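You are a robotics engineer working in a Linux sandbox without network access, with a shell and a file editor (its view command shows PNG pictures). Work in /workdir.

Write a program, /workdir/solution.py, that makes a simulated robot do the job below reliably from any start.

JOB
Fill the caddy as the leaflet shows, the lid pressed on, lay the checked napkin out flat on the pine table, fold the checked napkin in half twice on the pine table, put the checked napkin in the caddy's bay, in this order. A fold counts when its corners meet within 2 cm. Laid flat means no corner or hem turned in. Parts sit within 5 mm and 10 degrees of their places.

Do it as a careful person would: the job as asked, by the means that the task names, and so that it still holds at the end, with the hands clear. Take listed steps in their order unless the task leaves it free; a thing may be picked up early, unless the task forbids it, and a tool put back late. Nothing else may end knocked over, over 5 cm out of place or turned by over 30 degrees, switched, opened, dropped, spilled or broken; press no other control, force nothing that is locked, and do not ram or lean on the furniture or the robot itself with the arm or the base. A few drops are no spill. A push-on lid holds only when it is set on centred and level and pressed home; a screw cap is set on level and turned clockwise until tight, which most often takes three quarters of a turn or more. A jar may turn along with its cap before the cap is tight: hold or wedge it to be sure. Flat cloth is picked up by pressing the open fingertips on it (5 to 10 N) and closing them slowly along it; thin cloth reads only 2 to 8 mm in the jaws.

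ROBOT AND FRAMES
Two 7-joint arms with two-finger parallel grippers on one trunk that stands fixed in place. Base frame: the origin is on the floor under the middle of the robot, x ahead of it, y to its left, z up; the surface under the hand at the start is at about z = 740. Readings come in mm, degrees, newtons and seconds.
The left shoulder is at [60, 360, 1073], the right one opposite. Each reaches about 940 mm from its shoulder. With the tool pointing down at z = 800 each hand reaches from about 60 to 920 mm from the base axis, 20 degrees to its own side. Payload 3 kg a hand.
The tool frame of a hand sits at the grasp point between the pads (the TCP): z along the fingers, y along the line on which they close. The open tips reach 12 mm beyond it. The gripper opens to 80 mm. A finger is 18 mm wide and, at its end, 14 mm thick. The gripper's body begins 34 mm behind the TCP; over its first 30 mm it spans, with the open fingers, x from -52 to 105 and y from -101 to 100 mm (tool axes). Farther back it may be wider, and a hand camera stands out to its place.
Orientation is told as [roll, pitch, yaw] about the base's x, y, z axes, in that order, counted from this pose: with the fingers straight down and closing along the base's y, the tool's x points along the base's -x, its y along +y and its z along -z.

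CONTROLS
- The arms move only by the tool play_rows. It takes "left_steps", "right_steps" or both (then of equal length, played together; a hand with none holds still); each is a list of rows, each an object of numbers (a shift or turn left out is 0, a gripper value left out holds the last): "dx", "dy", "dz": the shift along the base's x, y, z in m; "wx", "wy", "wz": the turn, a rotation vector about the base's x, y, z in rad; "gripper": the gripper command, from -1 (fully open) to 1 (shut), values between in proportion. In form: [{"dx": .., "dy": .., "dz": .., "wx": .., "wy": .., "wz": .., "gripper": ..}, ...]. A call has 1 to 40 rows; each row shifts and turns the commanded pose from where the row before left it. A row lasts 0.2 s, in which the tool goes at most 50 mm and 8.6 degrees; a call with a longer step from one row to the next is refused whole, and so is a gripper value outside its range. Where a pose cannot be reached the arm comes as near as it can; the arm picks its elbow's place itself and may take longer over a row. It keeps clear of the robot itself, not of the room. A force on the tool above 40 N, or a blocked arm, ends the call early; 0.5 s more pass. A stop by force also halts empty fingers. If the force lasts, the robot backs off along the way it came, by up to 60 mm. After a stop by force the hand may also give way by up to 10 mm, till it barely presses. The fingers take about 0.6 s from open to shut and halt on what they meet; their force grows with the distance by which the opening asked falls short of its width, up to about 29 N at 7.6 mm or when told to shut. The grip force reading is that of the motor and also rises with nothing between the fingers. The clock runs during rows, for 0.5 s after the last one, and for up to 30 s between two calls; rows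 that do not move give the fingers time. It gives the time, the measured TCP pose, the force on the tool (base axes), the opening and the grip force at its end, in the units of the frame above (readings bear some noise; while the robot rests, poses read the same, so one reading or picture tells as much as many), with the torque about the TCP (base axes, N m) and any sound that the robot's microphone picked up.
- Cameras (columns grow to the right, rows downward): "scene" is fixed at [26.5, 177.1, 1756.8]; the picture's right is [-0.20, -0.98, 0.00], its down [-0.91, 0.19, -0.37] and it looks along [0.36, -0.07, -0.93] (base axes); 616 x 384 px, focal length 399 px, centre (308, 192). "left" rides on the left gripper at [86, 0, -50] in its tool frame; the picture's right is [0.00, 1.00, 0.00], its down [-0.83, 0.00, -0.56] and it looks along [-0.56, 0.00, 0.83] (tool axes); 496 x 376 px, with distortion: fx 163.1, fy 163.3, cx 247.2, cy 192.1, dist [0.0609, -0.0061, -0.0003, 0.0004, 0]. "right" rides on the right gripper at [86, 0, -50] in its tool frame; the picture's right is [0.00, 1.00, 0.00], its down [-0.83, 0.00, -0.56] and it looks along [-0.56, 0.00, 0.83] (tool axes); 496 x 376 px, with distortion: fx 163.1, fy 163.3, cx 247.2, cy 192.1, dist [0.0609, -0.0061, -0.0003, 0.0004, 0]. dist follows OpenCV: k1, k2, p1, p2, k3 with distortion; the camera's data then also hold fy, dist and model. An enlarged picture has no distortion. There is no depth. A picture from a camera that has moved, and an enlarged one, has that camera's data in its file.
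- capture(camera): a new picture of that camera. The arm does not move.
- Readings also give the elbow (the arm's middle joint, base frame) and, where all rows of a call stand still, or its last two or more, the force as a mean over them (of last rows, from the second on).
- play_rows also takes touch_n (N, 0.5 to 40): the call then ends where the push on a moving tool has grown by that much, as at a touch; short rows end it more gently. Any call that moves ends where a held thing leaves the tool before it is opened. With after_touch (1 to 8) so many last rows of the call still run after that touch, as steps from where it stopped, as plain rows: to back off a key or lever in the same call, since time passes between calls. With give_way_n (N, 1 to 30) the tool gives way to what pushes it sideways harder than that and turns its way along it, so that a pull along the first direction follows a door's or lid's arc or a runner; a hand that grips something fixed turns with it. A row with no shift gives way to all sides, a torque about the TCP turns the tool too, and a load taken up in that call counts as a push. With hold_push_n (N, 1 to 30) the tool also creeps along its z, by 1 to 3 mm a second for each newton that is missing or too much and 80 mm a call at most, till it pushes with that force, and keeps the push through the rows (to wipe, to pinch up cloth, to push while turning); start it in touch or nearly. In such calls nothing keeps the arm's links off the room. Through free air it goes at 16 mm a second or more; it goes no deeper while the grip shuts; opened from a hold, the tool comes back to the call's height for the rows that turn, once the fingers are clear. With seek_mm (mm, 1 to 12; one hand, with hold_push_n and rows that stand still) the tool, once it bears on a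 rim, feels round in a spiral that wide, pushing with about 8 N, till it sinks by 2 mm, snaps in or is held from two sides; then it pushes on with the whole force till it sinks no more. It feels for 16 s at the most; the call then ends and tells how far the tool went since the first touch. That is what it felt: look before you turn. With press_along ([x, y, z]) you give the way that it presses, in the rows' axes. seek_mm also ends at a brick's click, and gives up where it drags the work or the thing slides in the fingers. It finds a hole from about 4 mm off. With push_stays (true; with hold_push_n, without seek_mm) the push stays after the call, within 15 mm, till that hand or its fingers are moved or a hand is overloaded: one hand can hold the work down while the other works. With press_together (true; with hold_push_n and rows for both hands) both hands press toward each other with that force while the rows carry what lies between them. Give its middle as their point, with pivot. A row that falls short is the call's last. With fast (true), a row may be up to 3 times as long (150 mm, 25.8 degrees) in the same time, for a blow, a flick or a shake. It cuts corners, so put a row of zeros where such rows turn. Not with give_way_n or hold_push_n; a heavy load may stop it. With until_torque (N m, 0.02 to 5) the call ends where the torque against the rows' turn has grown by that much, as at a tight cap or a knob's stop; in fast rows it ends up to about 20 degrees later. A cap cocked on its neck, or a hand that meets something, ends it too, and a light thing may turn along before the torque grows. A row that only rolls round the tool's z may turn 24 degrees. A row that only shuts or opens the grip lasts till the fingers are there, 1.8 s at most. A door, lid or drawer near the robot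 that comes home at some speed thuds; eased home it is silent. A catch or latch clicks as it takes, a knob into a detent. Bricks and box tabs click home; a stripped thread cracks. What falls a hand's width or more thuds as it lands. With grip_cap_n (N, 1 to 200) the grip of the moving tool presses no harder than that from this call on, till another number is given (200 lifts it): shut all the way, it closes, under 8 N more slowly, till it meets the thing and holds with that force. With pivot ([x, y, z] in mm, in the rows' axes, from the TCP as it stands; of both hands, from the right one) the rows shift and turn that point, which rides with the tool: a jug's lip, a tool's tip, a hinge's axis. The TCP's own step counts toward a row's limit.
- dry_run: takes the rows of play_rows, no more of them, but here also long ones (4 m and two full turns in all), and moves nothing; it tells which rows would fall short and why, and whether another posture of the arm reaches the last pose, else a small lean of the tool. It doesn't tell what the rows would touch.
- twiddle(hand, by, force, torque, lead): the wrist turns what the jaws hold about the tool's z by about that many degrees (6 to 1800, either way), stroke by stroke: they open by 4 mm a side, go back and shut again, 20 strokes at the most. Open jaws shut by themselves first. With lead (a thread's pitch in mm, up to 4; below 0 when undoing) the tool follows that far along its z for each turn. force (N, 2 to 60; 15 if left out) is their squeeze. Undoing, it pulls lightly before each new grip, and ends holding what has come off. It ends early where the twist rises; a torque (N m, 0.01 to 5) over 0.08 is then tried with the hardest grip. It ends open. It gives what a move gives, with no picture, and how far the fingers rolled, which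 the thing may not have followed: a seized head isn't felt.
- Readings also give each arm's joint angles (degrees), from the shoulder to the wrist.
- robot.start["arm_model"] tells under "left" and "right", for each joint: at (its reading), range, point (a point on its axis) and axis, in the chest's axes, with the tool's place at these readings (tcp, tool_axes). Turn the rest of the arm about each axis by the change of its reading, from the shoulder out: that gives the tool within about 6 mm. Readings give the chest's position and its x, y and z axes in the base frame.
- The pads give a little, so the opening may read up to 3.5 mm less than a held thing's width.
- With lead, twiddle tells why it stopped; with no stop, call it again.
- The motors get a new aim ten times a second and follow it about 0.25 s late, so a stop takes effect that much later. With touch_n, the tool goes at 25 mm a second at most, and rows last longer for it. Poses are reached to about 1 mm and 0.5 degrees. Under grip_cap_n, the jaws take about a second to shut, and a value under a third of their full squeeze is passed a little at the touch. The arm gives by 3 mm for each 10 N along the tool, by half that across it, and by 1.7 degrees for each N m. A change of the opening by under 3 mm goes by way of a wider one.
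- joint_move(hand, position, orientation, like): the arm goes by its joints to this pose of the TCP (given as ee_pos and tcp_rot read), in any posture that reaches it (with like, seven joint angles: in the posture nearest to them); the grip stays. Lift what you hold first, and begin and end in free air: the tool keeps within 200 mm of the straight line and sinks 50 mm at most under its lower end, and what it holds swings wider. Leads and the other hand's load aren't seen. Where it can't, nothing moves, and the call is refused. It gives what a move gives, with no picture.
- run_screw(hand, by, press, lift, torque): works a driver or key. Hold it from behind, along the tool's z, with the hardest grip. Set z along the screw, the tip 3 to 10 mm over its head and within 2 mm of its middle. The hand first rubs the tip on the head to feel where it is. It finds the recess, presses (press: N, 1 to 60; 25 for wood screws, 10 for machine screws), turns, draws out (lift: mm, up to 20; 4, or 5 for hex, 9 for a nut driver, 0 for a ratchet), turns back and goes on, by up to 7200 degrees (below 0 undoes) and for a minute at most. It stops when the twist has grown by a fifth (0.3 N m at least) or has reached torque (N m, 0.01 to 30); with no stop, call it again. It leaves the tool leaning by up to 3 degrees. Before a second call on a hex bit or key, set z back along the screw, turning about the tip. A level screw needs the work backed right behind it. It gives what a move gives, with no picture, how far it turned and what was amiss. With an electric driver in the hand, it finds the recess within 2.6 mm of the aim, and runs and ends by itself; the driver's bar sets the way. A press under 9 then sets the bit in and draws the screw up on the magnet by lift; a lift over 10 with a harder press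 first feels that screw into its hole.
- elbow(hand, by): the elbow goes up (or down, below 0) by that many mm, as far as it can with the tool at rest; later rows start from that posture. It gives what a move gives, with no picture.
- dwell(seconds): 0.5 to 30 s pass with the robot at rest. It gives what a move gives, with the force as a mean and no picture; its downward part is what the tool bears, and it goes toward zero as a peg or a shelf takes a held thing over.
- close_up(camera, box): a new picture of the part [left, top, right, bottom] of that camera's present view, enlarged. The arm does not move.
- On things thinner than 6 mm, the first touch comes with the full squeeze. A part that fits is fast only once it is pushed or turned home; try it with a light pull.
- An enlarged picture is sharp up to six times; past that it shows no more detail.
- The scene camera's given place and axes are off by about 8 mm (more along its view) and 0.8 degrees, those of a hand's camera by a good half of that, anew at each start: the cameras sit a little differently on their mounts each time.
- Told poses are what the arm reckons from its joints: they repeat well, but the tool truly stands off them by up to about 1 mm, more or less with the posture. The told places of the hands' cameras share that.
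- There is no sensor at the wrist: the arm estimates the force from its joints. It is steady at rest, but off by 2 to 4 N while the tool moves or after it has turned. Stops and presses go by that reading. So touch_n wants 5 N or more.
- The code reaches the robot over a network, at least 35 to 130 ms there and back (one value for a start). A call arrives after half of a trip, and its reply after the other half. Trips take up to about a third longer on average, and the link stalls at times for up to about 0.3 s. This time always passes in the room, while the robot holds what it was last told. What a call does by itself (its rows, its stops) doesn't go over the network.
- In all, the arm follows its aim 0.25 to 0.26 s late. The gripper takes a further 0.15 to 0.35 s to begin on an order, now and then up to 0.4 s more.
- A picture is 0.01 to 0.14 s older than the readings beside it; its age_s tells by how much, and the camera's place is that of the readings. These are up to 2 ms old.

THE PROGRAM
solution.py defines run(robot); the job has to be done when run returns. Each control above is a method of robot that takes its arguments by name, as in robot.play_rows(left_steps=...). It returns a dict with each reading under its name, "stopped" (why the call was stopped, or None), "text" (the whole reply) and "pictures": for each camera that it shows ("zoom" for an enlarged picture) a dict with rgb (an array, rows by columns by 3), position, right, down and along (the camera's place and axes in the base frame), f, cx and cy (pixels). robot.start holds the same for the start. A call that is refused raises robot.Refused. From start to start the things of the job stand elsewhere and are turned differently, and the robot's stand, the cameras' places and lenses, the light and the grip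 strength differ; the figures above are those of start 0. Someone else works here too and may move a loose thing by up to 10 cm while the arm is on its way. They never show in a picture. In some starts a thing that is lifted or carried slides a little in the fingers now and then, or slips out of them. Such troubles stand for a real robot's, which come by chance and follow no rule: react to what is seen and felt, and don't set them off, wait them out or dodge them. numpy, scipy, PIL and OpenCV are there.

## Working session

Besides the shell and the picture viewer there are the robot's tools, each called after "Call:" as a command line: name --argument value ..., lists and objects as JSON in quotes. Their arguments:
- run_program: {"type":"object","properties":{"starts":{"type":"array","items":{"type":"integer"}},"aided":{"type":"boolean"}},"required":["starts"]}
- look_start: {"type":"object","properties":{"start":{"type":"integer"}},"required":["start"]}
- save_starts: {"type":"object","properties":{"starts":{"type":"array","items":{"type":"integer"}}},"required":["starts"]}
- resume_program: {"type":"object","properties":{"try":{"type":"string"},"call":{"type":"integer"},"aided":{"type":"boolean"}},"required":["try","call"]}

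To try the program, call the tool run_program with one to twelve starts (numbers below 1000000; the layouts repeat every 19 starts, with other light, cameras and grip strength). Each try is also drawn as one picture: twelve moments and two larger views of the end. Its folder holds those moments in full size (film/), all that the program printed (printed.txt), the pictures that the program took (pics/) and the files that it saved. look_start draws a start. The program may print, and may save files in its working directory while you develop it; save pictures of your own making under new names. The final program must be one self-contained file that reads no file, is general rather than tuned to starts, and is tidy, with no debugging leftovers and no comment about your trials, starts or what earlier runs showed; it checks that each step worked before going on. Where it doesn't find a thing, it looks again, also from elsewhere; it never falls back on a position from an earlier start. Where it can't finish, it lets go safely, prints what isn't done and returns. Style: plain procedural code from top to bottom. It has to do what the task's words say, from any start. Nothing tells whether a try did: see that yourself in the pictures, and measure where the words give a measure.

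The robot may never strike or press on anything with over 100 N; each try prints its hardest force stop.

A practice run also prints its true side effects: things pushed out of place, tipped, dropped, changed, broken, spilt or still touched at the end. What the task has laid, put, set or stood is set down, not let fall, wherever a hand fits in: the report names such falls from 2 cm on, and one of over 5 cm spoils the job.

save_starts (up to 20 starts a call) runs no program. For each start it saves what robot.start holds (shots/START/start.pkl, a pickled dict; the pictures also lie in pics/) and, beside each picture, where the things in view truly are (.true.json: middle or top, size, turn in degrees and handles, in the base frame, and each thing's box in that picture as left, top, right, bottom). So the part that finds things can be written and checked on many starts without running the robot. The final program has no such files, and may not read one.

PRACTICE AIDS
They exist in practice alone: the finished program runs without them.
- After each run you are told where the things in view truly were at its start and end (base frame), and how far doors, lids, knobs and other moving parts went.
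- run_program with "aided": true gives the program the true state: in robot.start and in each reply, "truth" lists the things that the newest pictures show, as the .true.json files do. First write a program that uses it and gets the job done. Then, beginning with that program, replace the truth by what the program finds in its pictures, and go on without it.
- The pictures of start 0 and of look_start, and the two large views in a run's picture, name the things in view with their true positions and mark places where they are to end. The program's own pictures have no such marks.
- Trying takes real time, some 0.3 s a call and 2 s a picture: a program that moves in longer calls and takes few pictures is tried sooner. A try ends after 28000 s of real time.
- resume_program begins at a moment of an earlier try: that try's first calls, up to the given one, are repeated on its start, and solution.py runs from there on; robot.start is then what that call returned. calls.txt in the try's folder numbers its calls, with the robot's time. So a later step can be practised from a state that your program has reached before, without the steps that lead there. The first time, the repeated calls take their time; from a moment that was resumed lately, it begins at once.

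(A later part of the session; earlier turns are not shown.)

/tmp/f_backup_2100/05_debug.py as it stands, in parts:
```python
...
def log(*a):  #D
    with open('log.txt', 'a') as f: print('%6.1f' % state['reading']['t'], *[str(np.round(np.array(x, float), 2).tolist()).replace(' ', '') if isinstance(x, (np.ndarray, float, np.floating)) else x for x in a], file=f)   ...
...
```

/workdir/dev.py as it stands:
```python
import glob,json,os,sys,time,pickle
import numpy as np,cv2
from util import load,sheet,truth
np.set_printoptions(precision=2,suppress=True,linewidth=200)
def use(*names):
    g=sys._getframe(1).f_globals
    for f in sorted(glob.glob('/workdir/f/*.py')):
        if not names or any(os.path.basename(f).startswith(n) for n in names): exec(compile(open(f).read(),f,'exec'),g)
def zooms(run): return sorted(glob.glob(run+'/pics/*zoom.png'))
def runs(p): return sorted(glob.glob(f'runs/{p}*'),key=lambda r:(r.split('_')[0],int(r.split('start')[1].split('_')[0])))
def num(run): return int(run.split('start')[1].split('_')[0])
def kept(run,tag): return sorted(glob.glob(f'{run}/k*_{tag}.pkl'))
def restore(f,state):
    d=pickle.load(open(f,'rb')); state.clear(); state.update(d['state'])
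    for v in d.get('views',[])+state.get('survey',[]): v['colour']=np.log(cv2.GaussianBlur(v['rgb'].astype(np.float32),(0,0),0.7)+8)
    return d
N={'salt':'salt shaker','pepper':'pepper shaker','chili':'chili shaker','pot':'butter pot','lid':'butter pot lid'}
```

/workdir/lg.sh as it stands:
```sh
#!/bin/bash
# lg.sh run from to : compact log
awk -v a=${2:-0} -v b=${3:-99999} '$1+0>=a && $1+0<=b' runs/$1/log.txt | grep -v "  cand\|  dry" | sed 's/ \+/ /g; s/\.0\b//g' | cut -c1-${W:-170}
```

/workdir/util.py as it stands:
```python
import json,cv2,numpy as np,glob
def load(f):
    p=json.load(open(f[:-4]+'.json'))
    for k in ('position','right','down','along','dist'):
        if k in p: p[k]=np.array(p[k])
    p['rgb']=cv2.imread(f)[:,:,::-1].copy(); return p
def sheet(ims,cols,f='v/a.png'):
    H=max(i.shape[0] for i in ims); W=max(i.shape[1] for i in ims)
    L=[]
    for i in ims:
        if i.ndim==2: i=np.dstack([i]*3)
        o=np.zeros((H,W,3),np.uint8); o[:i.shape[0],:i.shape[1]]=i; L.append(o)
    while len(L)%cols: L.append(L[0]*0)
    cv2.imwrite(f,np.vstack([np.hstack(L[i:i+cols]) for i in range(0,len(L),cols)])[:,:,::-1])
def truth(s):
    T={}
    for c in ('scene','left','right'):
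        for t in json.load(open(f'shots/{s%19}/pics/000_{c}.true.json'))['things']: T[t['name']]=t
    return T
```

```bash
cd /workdir && cat > t31.py <<'E'
import sys,re,glob
from dev import runs
for p in sys.argv[1:]:
  for r in runs(p):
    L=open(r+'/log.txt').read().split('\n')
    idx=[i for i,l in enumerate(L) if 'TRUE drawn' in l]
    for i in idx:
        j=i
        while j>0 and 'hems left' not in L[j]: j-=1
        out={'L':[],'R':[]}; stops=0
        for l in L[j:i]:
            if 'force passed' in l: stops+=1; out['L'].append('!');out['R'].append('!')
            for h in 'LR':
                m=re.search(h+r'\[\s*([-\d.]+),\s*([-\d.]+),\s*([-\d.]+)\]\s*\[([^\]]*)\]\s*F\[\s*([-\d.]+),\s*([-\d.]+),\s*([-\d.]+)\]\s*g([\d.]+)',l)
                if m and float(m[3])<760: out[h].append('%.1f/%.0f'%(float(m[3])-750,float(m[7])))
        pin=[l for l in L[j:i] if ' pinch ' in l]
        k=i
        while k<len(L)-1 and 'QUAD' not in L[k]: k+=1
        print(r[5:].replace('_start','/'),' '.join(pin[-1].split()[:4]) if pin else '', 'sh',L[k].split()[-3],'w',L[k].split()[-1],'stops',stops,'| R',' '.join(out['R']))
E
python3 t31.py 066 065 062 048 | awk '$7<0.3'
```

```text
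066/152 407.2 pinch 2.8 8.4 sh 0.25 w 0.54 stops 0 | R 3.5/6 3.3/8 3.3/8 3.6/5 3.8/5 3.8/7 3.7/7
066/152 921.4 pinch 4.0 7.8 sh 0.25 w 0.58 stops 0 | R 3.4/8 3.1/9 3.3/5 3.5/11 3.6/5 3.9/5 3.6/7
066/155 559.6 pinch 3.2 2.8 sh 0.25 w 0.85 stops 0 | R 3.4/7 3.3/5 3.4/3 3.5/2 3.6/7 3.7/6 3.9/6
066/156 447.0 pinch 2.6 2.0 sh 0.25 w 0.0 stops 1 | R 3.7/5 ! 3.8/-0 3.9/-1 4.1/-1 3.9/2 3.8/2 4.2/2
066/157 804.3 pinch 7.8 9.6 sh 0.25 w 0.01 stops 2 | R 3.6/6 ! ! 4.1/1 3.8/-1 3.9/1 3.8/2 3.9/2 4.0/0
066/160 481.2 pinch 3.5 3.1 sh 0.25 w 0.9 stops 1 | R 3.9/7 ! 4.3/0 4.2/-0 4.4/-0 4.5/0 4.5/4 4.4/2
066/160 832.5 pinch 3.9 9.8 sh 0.25 w 0.21 stops 0 | R 3.9/7 4.0/5 4.1/4 4.1/4 4.2/4 4.2/3 4.1/4
066/162 522.1 pinch 2.2 5.7 sh 0.26 w 0.02 stops 3 | R 3.3/10 ! ! ! 3.8/1 4.1/1 4.1/1 3.8/2 4.3/2 4.1/2
066/164 437.5 pinch 3.1 2.0 sh 0.25 w 0.84 stops 1 | R 3.6/5 ! 4.1/-0 3.9/1 4.0/2 4.2/4 4.1/4 4.5/2
066/166 500.4 pinch 3.6 1.8 sh 0.25 w 0.04 stops 1 | R 3.4/9 ! 4.2/2 4.1/1 4.3/2 3.9/4 3.8/4 4.1/1
066/167 412.2 pinch 3.4 2.3 sh 0.25 w 0.39 stops 0 | R 3.6/5 3.6/3 3.7/4 3.7/3 3.8/5 4.0/4 4.0/4
066/168 463.8 pinch 2.9 2.3 sh 0.25 w 0.89 stops 1 | R ! 3.5/-1 3.5/6 3.5/7 3.5/7 3.5/6 3.8/6 3.9/4
065/120 224.8 pinch 8.2 2.3 sh 0.26 w 0.66 stops 0 | R 3.5/8 3.9/7
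065/123 283.8 pinch 2.3 7.1 sh 0.25 w 0.0 stops 0 | R 3.6/8 3.9/7
065/130 246.1 pinch 8.6 2.5 sh 0.26 w 0.85 stops 3 | R 3.0/5 ! 3.4/0 ! 3.8/1 3.2/6 3.3/7 ! 3.9/1 3.4/8
065/134 210.9 pinch 2.5 6.5 sh 0.26 w 0.64 stops 1 | R 3.7/7 ! 3.8/1 4.2/4
065/139 286.5 pinch 7.4 2.2 sh 0.26 w 0.72 stops 0 | R 3.7/5 4.4/7
062/101 435.5 pinch 4.0 2.6 sh 0.25 w 0.82 stops 0 | R 3.9/12 4.6/11
048/78 740.9 pinch 2.3 7.6 sh 0.25 w 0.77 stops 0 | R 3.6/8 3.6/7 3.5/5 3.6/6 3.9/5 3.9/5 3.9/5
048/81 544.9 pinch 3.1 2.3 sh 0.25 w 0.93 stops 0 | R 3.4/8 3.3/8 3.3/7 3.6/4 3.5/5 3.8/6 3.8/7
048/83 476.9 pinch 2.4 2.0 sh 0.29 w 0.01 stops 0 | R 2.8/9 2.7/9 2.8/8 2.9/8 3.2/7 3.3/8 3.2/8
048/83 911.5 pinch 2.4 2.8 sh 0.25 w 0.67 stops 1 | R 2.7/6 2.6/6 2.5/5 2.8/6 2.8/5 3.1/5 3.2/8 !
048/85 596.6 pinch 9.6 2.1 sh 0.26 w 0.89 stops 1 | R 3.3/8 3.2/8 3.5/7 3.4/8 3.7/8 4.1/6 3.8/7 !
048/86 774.8 pinch 2.7 2.3 sh 0.25 w 0.87 stops 0 | R 3.5/8 3.5/10 3.6/8 3.7/7 3.9/7 4.1/9 3.9/7
048/87 586.5 pinch 2.6 2.2 sh 0.25 w 0.79 stops 2 | R 3.0/6 3.2/5 3.1/4 3.3/4 3.3/5 3.5/5 3.7/6 ! !
048/89 681.4 pinch 2.1 8.5 sh 0.25 w 0.53 stops 0 | R 3.5/5 3.3/4 3.3/3 3.6/2 3.7/4 3.7/5 3.7/4
048/94 831.8 pinch 2.6 8.9 sh 0.26 w 0.01 stops 1 | R 3.4/4 3.2/7 2.9/6 3.1/4 3.4/5 3.5/7 3.4/6 !
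```

```bash
cd /workdir && cat fo.py | head -60; python3 fo.py 048 | grep F1; grep -n "bias\|bite, insets" /tmp/f_backup_1640/80_napkin.py
```

```text
import sys,glob,re,numpy as np
# per hand: carried corner minus the corner under it (x along, y left), fold 1; fold 2: corners relative to the bottom far ones
for d in sorted(sum((glob.glob('runs/'+a+'*') for a in sys.argv[1:]),[])):
    L=open(d+'/log.txt').read().split('\n'); pin=''; st=None
    for i,l in enumerate(L):
        if ' pinch ' in l: pin=' '.join(l.split()[2:])
        m=re.search(r'TRUE (\w+) (\[\[.*\]\])',l)
        if not m: continue
        c=np.array(eval(m.group(2)),float); tag=m.group(1)
        if tag=='drawn':
            o=np.argsort(c[:,0]); near=sorted(o[:2],key=lambda k:-c[k,1]); far=sorted(o[2:],key=lambda k:-c[k,1])
            two=abs(c[near[0],1]-c[near[1],1])<100; st=True
            print('\n'+d[5:].replace('_start','/'),'F2' if two else 'F1',pin,'y0=%d'%c[:,1].min(),end=' ')
            if two:
                near=sorted(o[:2],key=lambda k:-c[k,2]); far=sorted(o[2:],key=lambda k:c[k,2])
        if st and tag in('landed','look'):
            f=lambda v:str(v.astype(int).tolist()).replace(' ','')
            if two: print(tag[:2],'N',*[f(c[k]-c[far].mean(0)) for k in near],'F',f((c[far[1]]-c[far[0]])[:2]),end=' | ')
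            else: print(tag[:2],'L',f(c[near[0]]-c[far[0]]),'R',f(c[near[1]]-c[far[1]]),end=' | ')
            if tag=='look': st=None
048/76 F1 1.6 1.9 y0=180 la L [-18,-10,44] R [-24,5,34] | lo L [-30,-12,27] R [-30,2,12] | 
048/78 F1 1.7 1.7 y0=89 la L [-10,12,22] R [-15,5,36] | lo L [-1,8,-1] R [-1,3,5] | 
048/81 F1 1.6 1.6 y0=93 la L [-18,5,35] R [-20,5,19] | lo L [1,4,1] R [1,1,3] | 
048/83 F1 2.4 2.4 y0=173 la L [-20,-6,20] R [-23,5,39] | lo L [3,-4,11] R [13,2,5] | 
048/83 F1 1.6 10.0 y0=163 la L [-24,-13,25] R [-26,-4,31] | lo L [-13,-14,9] R [-8,-6,-1] | 
048/85 F1 1.8 1.8 y0=20 la L [-20,1,37] R [-23,12,22] | lo L [0,2,4] R [-7,10,11] | 
048/86 F1 1.5 1.7 y0=-6 la L [-17,3,30] R [-20,0,24] | lo L [-1,2,1] R [-2,0,1] | 
048/87 F1 1.6 1.7 y0=80 la L [-18,8,29] R [-21,2,21] | lo L [-7,9,-1] R [-11,0,6] | 
048/89 F1 2.1 1.8 y0=192 la L [-18,2,35] R [-19,10,30] | lo L [-2,1,0] R [-1,7,5] | 
048/94 F1 1.9 1.9 y0=61 la L [-22,-11,36] R [-25,0,37] | lo L [-12,-8,4] R [-12,0,3] | 
384:    bite, insets = (22, {'left': -11, 'right': 11}) if layers == 1 else (34, {'left': -18, 'right': 13})
```

```bash
cd /workdir && python3 t31.py 066 048 | awk '$7>0.3'; W=200 ./lg.sh 066_start167 318 356 | grep -v "still\|stops so far': '., the hardest at ..N'}$" | cut -c1-190 | tail -22
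```

```text
066/152 320.0 pinch 1.6 1.9 sh 0.5 w 0.81 stops 0 | R 3.4/5 3.2/6 3.4/6 3.4/5 3.4/4
066/152 783.8 pinch 1.9 1.9 sh 0.52 w 0.89 stops 1 | R 3.3/6 ! 3.5/1 3.4/1 3.7/-0 3.7/1
066/155 482.7 pinch 1.1 1.7 sh 0.51 w 0.88 stops 1 | R 3.2/6 ! 3.4/-1 3.4/0 3.4/1 3.6/-2
066/156 362.0 pinch 1.7 1.7 sh 0.51 w 0.87 stops 0 | R 3.5/8 3.4/10 3.3/1 3.4/6 3.6/-1 3.6/5
066/157 723.1 pinch 2.0 1.7 sh 0.51 w 0.86 stops 2 | R 3.4/6 ! 3.7/-0 3.5/0 4.5/-0 4.8/4 !
066/160 396.6 pinch 2.0 2.0 sh 0.51 w 0.91 stops 0 | R 3.7/7 3.9/-0 3.9/-1 4.3/2 4.4/1
066/160 745.1 pinch 2.0 2.0 sh 0.5 w 0.78 stops 0 | R 3.7/7 3.8/8 3.6/11 3.8/6 3.9/7
066/162 429.7 pinch 1.8 2.0 sh 0.51 w 0.89 stops 2 | R 3.1/6 ! ! 3.6/-1 3.4/-1 3.7/-2 3.6/-0
066/164 357.7 pinch 1.7 2.0 sh 0.51 w 0.8 stops 0 | R 2.9/5 3.5/-1 3.4/0 3.4/1 3.6/2
066/166 413.5 pinch 1.7 1.7 sh 0.51 w 0.9 stops 0 | R 3.3/10 3.2/10 3.3/7 3.6/8 3.6/7
066/167 334.1 pinch 1.6 1.9 sh 0.51 w 0.87 stops 1 | R 3.8/5 ! 3.8/-1 3.6/-1 3.7/-1 3.9/3
066/168 380.9 pinch 1.7 1.7 sh 0.51 w 0.9 stops 2 | R 3.5/9 ! ! 3.3/-0 3.5/-1 3.9/-1 5.6/2
048/76 340.0 pinch 1.6 1.9 sh 0.49 w 0.38 stops 1 | R 2.9/5 2.9/6 3.0/5 3.1/4 3.2/6 !
048/78 667.3 pinch 1.7 1.7 sh 0.51 w 0.81 stops 0 | R 2.9/4 3.1/7 3.3/6 3.4/7 3.5/6
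048/81 460.0 pinch 1.6 1.6 sh 0.51 w 0.88 stops 1 | R 2.6/5 ! 3.0/1 2.8/4 3.0/6 2.9/6 3.2/6 3.3/5
048/83 396.7 pinch 2.4 2.4 sh 0.51 w 0.9 stops 1 | R 2.7/8 2.5/6 2.6/7 2.6/6 2.9/8 !
048/83 826.9 pinch 1.6 10.0 sh 0.51 w 0.84 stops 1 | R 3.0/7 2.7/5 2.7/6 2.8/4 2.9/4 !
048/85 518.8 pinch 1.8 1.8 sh 0.51 w 0.88 stops 0 | R 3.1/5 3.2/7 3.2/6 3.3/6 4.3/8
048/86 700.7 pinch 1.5 1.7 sh 0.51 w 0.88 stops 1 | R 3.4/9 3.4/8 3.3/7 3.4/7 3.5/7 4.6/8 ! 5.0/2
048/87 509.2 pinch 1.6 1.7 sh 0.5 w 0.87 stops 1 | R 3.0/3 3.0/3 3.0/3 3.0/5 3.1/4 3.2/4 !
048/89 594.6 pinch 2.1 1.8 sh 0.5 w 0.9 stops 1 | R 3.5/7 3.3/5 3.3/6 3.5/5 3.6/6 !
048/94 740.4 pinch 1.9 1.9 sh 0.52 w 0.86 stops 1 | R 3.0/4 2.7/5 2.7/5 2.6/5 2.8/5 !
 332.4 #244 {'stops so far': '2, the hardest at 40 N'}
 334.1 #245 L[398.9,462.3,768][2.2,-0.2,-87.4] F[-0.2,-1.2,0.1] g1.6 j-17,16,2 R[402.4,170.3,769.3][-2,0,92.5] F[-2.2,0.9,-3.1] g1.9 j37,43,19 {'stops so far': '2, the hardest at 40 N'}
 334.1 pinch 1.6 1.9 flat 338
 335.9 #246 L[334.6,459.6,768.4][-20.1,-0.1,-87.3] F[0.6,-1,-0.7] g1.4 j-1,13,-15 R[336.6,167.2,768.8][19.9,0,92.8] F[-0.2,0.8,-2.1] g1.9 j27,47,33 {'stops so far': '2, the hardest at 40 N'}
 335.9 TRUE drawn [[635,471,741],[628,151,741],[332,158,758],[334,466,767]] 0.96 768
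 335.9 1.4 1.9
 340.6 #248 L[572.9,469.6,818.1][-19.9,0,-87.8] F[0.9,-0.3,0.5] g1.4 j1,29,-12 R[576.5,177.1,817.7][16.3,0.4,92.4] F[-0.8,-0.3,-2] g1.9 j30,68,26 {'stops so far': '2, the hardest at 40 N'}
 340.6 hems left [636.41,476.43] [-0.47,10.29]
 340.6 hems right [628.43,154.43] [9.48,-8.43]
 340.6 TRUE aimed [[635,472,741],[628,151,741],[573,168,806],[572,475,817]] 0.5 817
 342.4 #251 L[622.1,464.2,778.3][-20,0,-87.3] F[-0.3,-0.6,-0.9] g1.4 j0,40,-10 R[610.3,171.1,779.3][8.1,-0.5,92.5] F[-0.7,-1.1,-0.9] g1.9 j30,70,23 {'stops so far': '2, the hardest at 40 N'}
 342.4 TRUE landed [[637,472,741],[628,151,741],[609,162,767],[622,470,777]] 0.49 778
 342.4 1.4 1.9
 343.6 #253 L[622.2,464.1,778.2][-20,0,-87.3] F[-0.6,-0.6,-0.6] g23.5 j0,40,-10 R[610.7,170.9,778.7][8.1,-0.5,92.5] F[-1.7,-0.7,-1.2] g23.9 j30,70,23 {'stops so far': '2, the hardest at 40 N
 346.1 #254 L[667.9,466.5,763.2][7.9,0.1,-87.2] F[0.1,-1.1,-0.2] g23.5 j-2,39,-6 R[658.4,172.7,761.7][-8.1,0.3,92.5] F[-0.6,1.4,-0.6] g23.9 j33,72,16 {'stops so far': '2, the hardest at 40 N
 347.7 #255 L[667.5,466.2,849.9][7.9,0.1,-87.2] F[0.1,-0.3,-2.2] g23.5 j-1,27,-8 R[659,172.6,850.3][-8.1,0.3,92.5] F[-0.2,-0.2,-1.3] g23.9 j32,62,18 {'stops so far': '2, the hardest at 40 N'
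 353 #256 R[400.4,-539.2,1049.5][0,-0.1,-9.6] F[1.3,-2.6,0.7] g80 j-18,-27,-8 {'stops so far': '2, the hardest at 40 N'}
 355.7 #257 L[588,312,1039.2][0.2,15,0.2] F[-0.4,-1.6,-1.1] g79.6 j25,7,-21 {'stops so far': '2, the hardest at 40 N'}
 355.7 TRUE look [[638,471,741],[628,151,741],[644,163,749],[632,479,747]] 0.5 753
 355.7 FOLDED 1
 355.7 QUAD [[481,156],[471,481],[632,481],[644,156]] [325,161,325,163] [0,5,3,6] 6.02 0.51 weave 0.87
 355.7 QUAD [[481,156],[471,481],[632,481],[644,156]] [325,161,325,163] [0,5,3,6] 6.02 0.51 weave 0.87
```

```bash
cd /workdir && awk '/^def fold\(/,/^def slide_to/' /tmp/f_backup_1640/80_napkin.py; awk '/^def pinch\(/,/^def holds_cloth/' /tmp/f_backup_1640/80_napkin.py;  awk '/^def edge_grips/,/^# ---/' /tmp/f_backup_1640/80_napkin.py; awk '/^def trailing/,/^def corners_by/' /tmp/f_backup_1640/80_napkin.py
```

```text
def fold(cloth, layers):
    """Carry the near corners, so many layers thick, over onto the far ones; tells whether they were taken.

    The napkin is first drawn nearer, for reach. The fingers trail as they land, let go early and stroke the hem flat."""
    square = four_sides(cloth)
    near, far = {'left': square[1], 'right': square[0]}, {'left': square[2], 'right': square[3]}
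    along = unit(sum(far.values()) - sum(near.values()))
    leftward, drawn = toward(heading(along) + 90), 70 * along
    bite, insets = (22, {'left': -11, 'right': 11}) if layers == 1 else (34, {'left': -18, 'right': 13})

    def edges():
        return {hand: (near[hand] + insets[hand] * leftward, along, heading(along) - 90 * SIDE[hand]) for hand in HANDS}

    def leg(share, height, most_lean=20, beyond=0):
        poses = {}
        for hand in HANDS:
            tips = starts[hand] + share * (ends[hand] - starts[hand]) + beyond * along
            lean = lean_in_reach(hand, tips, along, most_lean)
            turned = turn(at_height(leftward, 0), lean) @ tool(heading(along) - 90 * SIDE[hand])
            poses[hand] = (at_height(tips - 12 * turned[:2, 2], TABLE + height), turned)
        return poses

    taken = hover_at_edges(cloth, edges(), bite, 50)
    if taken:
        near = {hand: corner_by_hems(hand, near[hand], np.array([along, -SIDE[hand] * leftward])) for hand in HANDS}
    if not taken or not pinch_edges(edges(), bite):
        release(HANDS)
        return False
    starts = {hand: near[hand] + insets[hand] * leftward + bite * along - drawn for hand in HANDS}
    ends = {hand: starts[hand] + (NAPKIN - 2 * bite) * along for hand in HANDS}
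    persist([leg(0, 28)], step=12)
    peek('drawn')  #D
    persist([leg(0.1, 64), leg(0.4, 122), leg(0.65, 115), leg(0.87, 78)], step=20)
    far = {hand: corner_by_hems(hand, far[hand] - 0.9 * drawn, np.array([-along, -SIDE[hand] * leftward])) for hand in HANDS}
    cloth_log('aimed')  #D
    aside = np.mean([(far[hand] - near[hand]) @ leftward for hand in HANDS[layers - 1:]])
    ends = {hand: starts[hand] + ((far[hand] - starts[hand]) @ along - bite) * along + aside * leftward for hand in HANDS}
    persist([leg(1, 38)], step=15)
    peek('landed')  #D
    set_gap(HANDS, 24)
    go([leg(1, 28, 8, 25), leg(1, 22 + layers, -8, bite + 30)], step=12)
    withdraw(HANDS)
    state['napkin'] = sum(far.values()) / 2 - NAPKIN / 4 * along
    return True


def slide_to(cloth, layers, facing, place, goal):
def pinch(grips, gap, creep=None):
    """Press the open fingertips on the cloth, shut them slowly and lift a little; tells whether all hold cloth.

    A hand that is given a direction to creep in goes that way as it shuts, so that its leading finger stays put."""
    aims = press_on(grips, gap)
    if aims is None:
        return False
    for hand in sorted(grips, reverse=True):
        aim = at_height(position(hand), aims[hand])
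        for width in np.linspace(gap, 0, int(gap // 7) + 1)[1:]:
            for _ in range(3):
                target = at_height(grips[hand][0] + (creep[hand] * (gap - width) / 2 if creep else 0), aim[2])
                if not call('play_rows', **{hand + '_steps': [row(target - aim), row(gap=width)]})['stopped']:
                    aim = target
                    break
                call('play_rows', **{hand + '_steps': [row(-0.6 * press_depth(hand) * UP)]})
                aim = position(hand)
    go([{hand: (at_height(position(hand), max(PRESS_HEIGHT + 20, aims[hand] + 15)),) for hand in grips}], step=10)
    log('pinch', *[opening(hand) for hand in grips])  #D
    return holds_cloth(grips)


def holds_cloth(hands):
def edge_grips(edges, bite):
    """Grips with the outer finger on the table; edges maps hands to (point, inward direction, yaw).

    A hand at the end of its reach leans outward, about the line on which its fingers close."""
    grips = {}
    for hand, (point, inward, yaw) in edges.items():
        lean = np.clip((np.linalg.norm(point - SHOULDER[hand]) - 775) / 2.5, 0, 15)
        turned = turn(at_height(toward(heading(inward) + 90), 0), -2) @ tool(yaw, -lean)
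        grips[hand] = (point + (bite / 2 - 6) * inward - 12 * turned[:2, 2], turned)
    return grips


def hover_at_edges(cloth, edges, bite, radius):
    """Bring the hands over the edges; tells whether the napkin still lies there."""
    return hover(edge_grips(edges, bite)) and all(lies_still(hand, cloth, edges[hand][0], radius, 14) for hand in edges)


def pinch_edges(edges, bite):
    return pinch(edge_grips(edges, bite), bite + 12, creep={hand: edges[hand][1] for hand in edges})


# ---------------------------------------------------------------- laying the napkin out
```

```bash
cd /workdir && cat pk.py; cat f/05_debug.py; ls runs/066_start167 | grep -i "peek\|look\|hems" | head -30
```

```text
# pk.py run tag... : left-camera peek pictures in order
import sys,glob,json,os
from PIL import Image
def peeks(run):
    out=[]
    for f in sorted(glob.glob('runs/%s/pics/*_zoom.json'%run),key=lambda f:int(os.path.basename(f).split('_')[0])):
        d=json.load(open(f))
        if 200<d['f']<230 and abs(d['cx']-247)<6 and abs(d['cy']-174)<12: out.append(f[:-4]+'png')
    return out
if __name__=='__main__':
    rows=[]
    for a in sys.argv[1:]:
        run,_,sl=a.partition('@'); rows.append(eval('peeks(run)[%s]'%(sl or ':')))
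    n=max(map(len,rows)); w=min(496,1600//n); h=w*376//496
    W=Image.new('RGB',(w*n,h*len(rows)))
    for i,r in enumerate(rows):
        for j,f in enumerate(r): W.paste(Image.open(f).crop((110,90,400,310)).resize((w,h)),(w*j,h*i))
    W.save('v/a.png'); print([len(r) for r in rows])
import time  #D
def log(*a):  #D
    with open('log.txt', 'a') as f: print('%6.1f' % state['reading']['t'], *[str(np.round(np.array(x, float), 2).tolist()).replace(' ', '') if isinstance(x, (np.ndarray, float, np.floating)) else x for x in a], file=f)  #D
def note(control, reply):  #D
    state['n'] = state.get('n', 0) + 1  #D
    if 'truth' in reply: state.setdefault('truth', {}).update({t['name']: t for t in reply['truth']})  #D
    if control == 'dry_run':  #D
        if any('fall short' in k for k in reply): log('   dry', reply['text'][:200].replace('\n', ' '))  #D
    elif 'left_ee_pos' in reply and control != 'close_up':  #D
        extra = {k: v for k, v in reply.items() if not k.startswith(('left_', 'right_', 'chest')) and 'joints allow' not in k and k not in ('t', 'text', 'pictures', 'truth', 'stopped')}  #D
        s = ' '.join('%s%s%s F%s g%s' % (h[0].upper(), reply[h + '_ee_pos'], reply[h + '_tcp_rot'], reply[h + '_contact_force'], '%s j%d,%d,%d' % (reply[h + '_finger_gap'], *reply[h + '_joint angles'][:3])) for h in ('left', 'right') if np.abs(np.subtract(state.get('was' + h, 0), reply[h + '_ee_pos'] + [reply[h + '_finger_gap']])).max() > 0.9)  #D
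        for h in ('left', 'right'): state['was' + h] = reply[h + '_ee_pos'] + [reply[h + '_finger_gap']]  #D
        log('   #%d' % state['n'], s.replace(', ', ','), (reply['stopped'] or '').split(';')[0].replace('stopped in ', '').replace('the force on the tool', 'force')[:90], extra or '', *[l for l in reply['text'].split('\n') if l.startswith('heard')])  #D
def keep(tag, **data):  #D
    import pickle; state['kept'] = state.get('kept', 0) + 1  #D
    def slim(x): return {k: slim(v) for k, v in x.items() if k != 'colour'} if isinstance(x, dict) else [slim(v) for v in x] if isinstance(x, list) else x  #D
    pickle.dump(slim(dict(data, state={k: v for k, v in state.items() if k not in ('robot', 'reading')})), open('k%02d_%s.pkl' % (state['kept'], tag), 'wb'))  #D
def cloth_log(tag):  #D
    n = state.get('truth', {}).get('checked napkin', {})  #D
    log('TRUE', tag, str(np.array(n.get('own_corners', [])).astype(int).tolist()).replace(', ', ','), n.get('lies_open'), n.get('top_z'))  #D
def peek(tag):  #D
    call('close_up', camera='left', box=[60, 60, 436, 345]); cloth_log(tag); log(opening('left'), opening('right'))  #D
k23_look.pkl
k24_look.pkl
k25_look.pkl
k26_look.pkl
k27_look.pkl
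k28_look.pkl
k29_hems.pkl
k30_hems.pkl
k31_hems.pkl
k32_hems.pkl
k33_look.pkl
k34_look.pkl
k35_hems.pkl
k36_hems.pkl
k37_hems.pkl
k38_hems.pkl
k39_look.pkl
k40_look.pkl
k42_look.pkl
k43_look.pkl
k44_look.pkl
k45_look.pkl
k49_look.pkl
k50_look.pkl
k51_look.pkl
k52_look.pkl
k53_look.pkl
k54_look.pkl
k55_look.pkl
k56_look.pkl
```

```bash
cd /workdir && python3 pk.py 066_start167@0:4 066_start155@0:4 066_start152@0:4 066_start168@0:4
```

```text
[4, 4, 4, 4]
```

View /workdir/v/a.png

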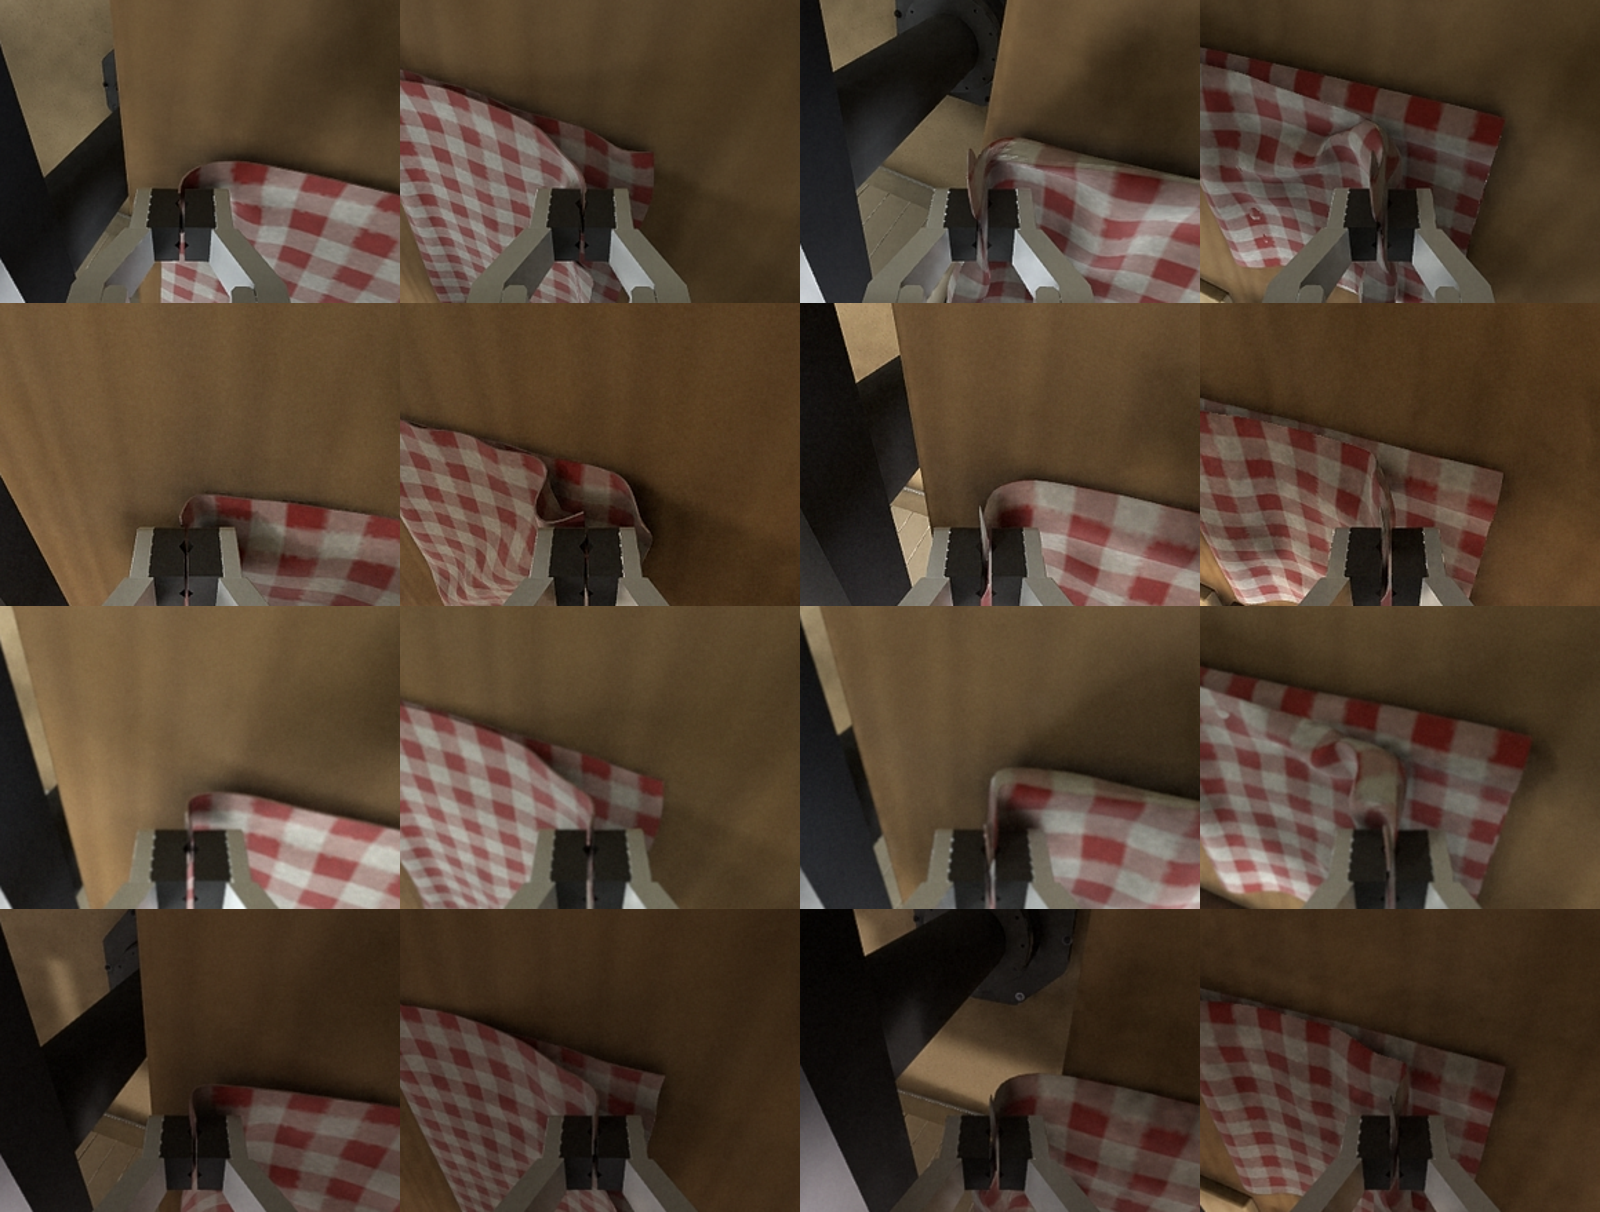

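```bash
cd /workdir && for r in 169 157; do grep -a "TRUE look\|QUAD\|scores\|corners\|pairs\|pinch\|half" runs/066_start$r/log.txt | sed 's/ \+/ /g; s/\.0\b//g' | awk '$1>280 && $1<690' | cut -c1-170 | grep -A4 -B0 "TRUE look.* 0\.9[5-9]\|TRUE look.* 1 " ; echo; done
```

```text
 357.8 TRUE look [[395,444,741],[675,411,741],[701,104,746],[385,135,741]] 0.97 756
 357.8 corners 393,445>-50:93/11 703,102>132:88/00 697,430>-129:77/01 389,118>46:67/00
 357.8 scores [0.67,0.93,0,0.88]
 357.8 QUAD [[382,119],[395,443],[715,426],[702,103]] [324,321,323,321] [11,2,18,0] 17.86 1.01 weave 0.77
 383.2 TRUE look [[429,471,741],[699,419,741],[735,132,748],[422,161,741]] 0.97 749
 383.2 corners 427,472>-50:91/11 737,130>133:84/00 424,144>47:52/00 715,459>-130:50/11
 383.2 pairs 60f:737,130-426,162 46n:427,472-436,152 43f:708,451-737,130 10n:432,465-428,159
 410.6 pinch 1.9 2.2 flat 391
 415.9 half 143.65 True
--
 532.4 TRUE look [[697,436,748],[647,163,741],[366,136,742],[376,441,742]] 0.96 754
 532.4 corners 364,132>48:88/10 699,439>-140:93/11 377,451>-42:57/11 681,145>137:43/11
 532.4 scores [0.88,0.57,0.93,0]
 532.4 QUAD [[359,136],[370,454],[697,438],[676,112]] [318,327,326,318] [6,12,1,27] 26.87 1 weave 0.6
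 555.9 TRUE look [[711,420,748],[657,152,741],[373,119,741],[393,429,747]] 0.98 755
 555.9 corners 714,422>-141:92/11 372,115>41:80/10 697,134>140:54/11
 555.9 scores [0.81,0,0.93,0]
 555.9 QUAD [[370,116],[385,440],[710,421],[692,97]] [324,325,324,322] [4,11,1,31] 30.67 1.01 weave 0.64
 555.9 pairs 68f:714,422-670,125 50f:692,142-372,115 38n:397,429-372,115 10n:396,429-380,118

 511.2 TRUE look [[710,406,741],[648,105,741],[345,141,744],[395,456,745]] 0.96 753
 511.2 corners 391,456>-50:93/10 711,411>-146:78/01 638,93>119:47/01 669,116>130:47/01 337,136>43:35/00
 511.2 scores [0,0.93,0.78,0]
 511.2 QUAD [[349,139],[396,457],[711,414],[664,92]] [322,318,325,318] [3,1,5,20] 19.52 1 weave 0.75
 542.8 TRUE look [[712,412,741],[649,107,741],[343,140,743],[395,456,745]] 0.97 749
 542.8 corners 390,456>-50:92/10 713,416>-144:81/11 640,94>120:47/01 669,117>132:46/01
 542.8 scores [0,0.93,0.82,0]
 542.8 QUAD [[347,139],[397,456],[712,415],[664,92]] [321,318,327,320] [4,0,3,20] 19.68 1.01 weave 0.74
 542.8 pairs 54f:713,416-638,102 50n:390,456-353,170 40o:713,416-390,456 35o:713,416-390,456
--
 667.8 TRUE look [[715,128,750],[700,438,749],[388,448,741],[391,130,745]] 0.98 750
 667.8 corners 391,127>41:94/01 386,447>-43:92/00 722,126>134:93/11 704,451>-136:46/00
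 667.8 scores [0.95,0.93,0,0.93]
 667.8 QUAD [[399,127],[391,448],[712,453],[721,133]] [321,321,320,321] [0,2,15,1] 14.56 1 weave 0.78
 684 TRUE look [[715,128,750],[711,449,747],[388,448,741],[391,130,745]] 0.98 750
 684 corners 392,127>41:94/01 386,447>-43:92/00 722,126>133:93/11 714,455>-134:92/10
 684 scores [0.94,0.93,0.93,0.94]
 684 QUAD [[400,127],[391,448],[713,456],[720,133]] [321,323,323,320] [1,2,2,0] 6.07 1.01 weave 0.78
 684 QUAD [[400,127],[391,448],[713,456],[720,133]] [321,323,323,320] [1,2,2,0] 6.07 1.01 weave 0.78
```

```bash
cd /workdir && cat looks.py | head -30; python3 looks.py 6 270 260 066_start169 066_start157
```

```text
import sys; sys.path.insert(0,'/workdir')
from t17 import *
# looks.py cols size half run[:slice]...   maps of the kept looks
cols,S,half=map(int,sys.argv[1:4]); ims=[]
for a in sys.argv[4:]:
  pre,_,sl=a.partition('@')
  for run in runs(pre):
    fs=sorted(kept(run,'look')+kept(run,'bay'),key=lambda f:int(os.path.basename(f)[1:].split('_')[0]))
    for i,f in list(enumerate(fs))[eval('np.s_[%s]'%(sl or ':'))]:
        d=restore(f,state); v=d['views'][0]; bay='bay' in f
        cl=cmap(v,d['middle'],half,raised=15*bay,in_bay=bay)
        if cl is None: im=cv2.resize(v['rgb'],(S,S))
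        else: im=show(cl,[] if bay else [c for c in outline_corners(cl) if c['score']>.5],S=S)
        cv2.putText(im,'%d/%d'%(num(run),i),(3,18),0,.6,(255,255,0),2); ims.append(im)
grid_save(ims,cols)
```

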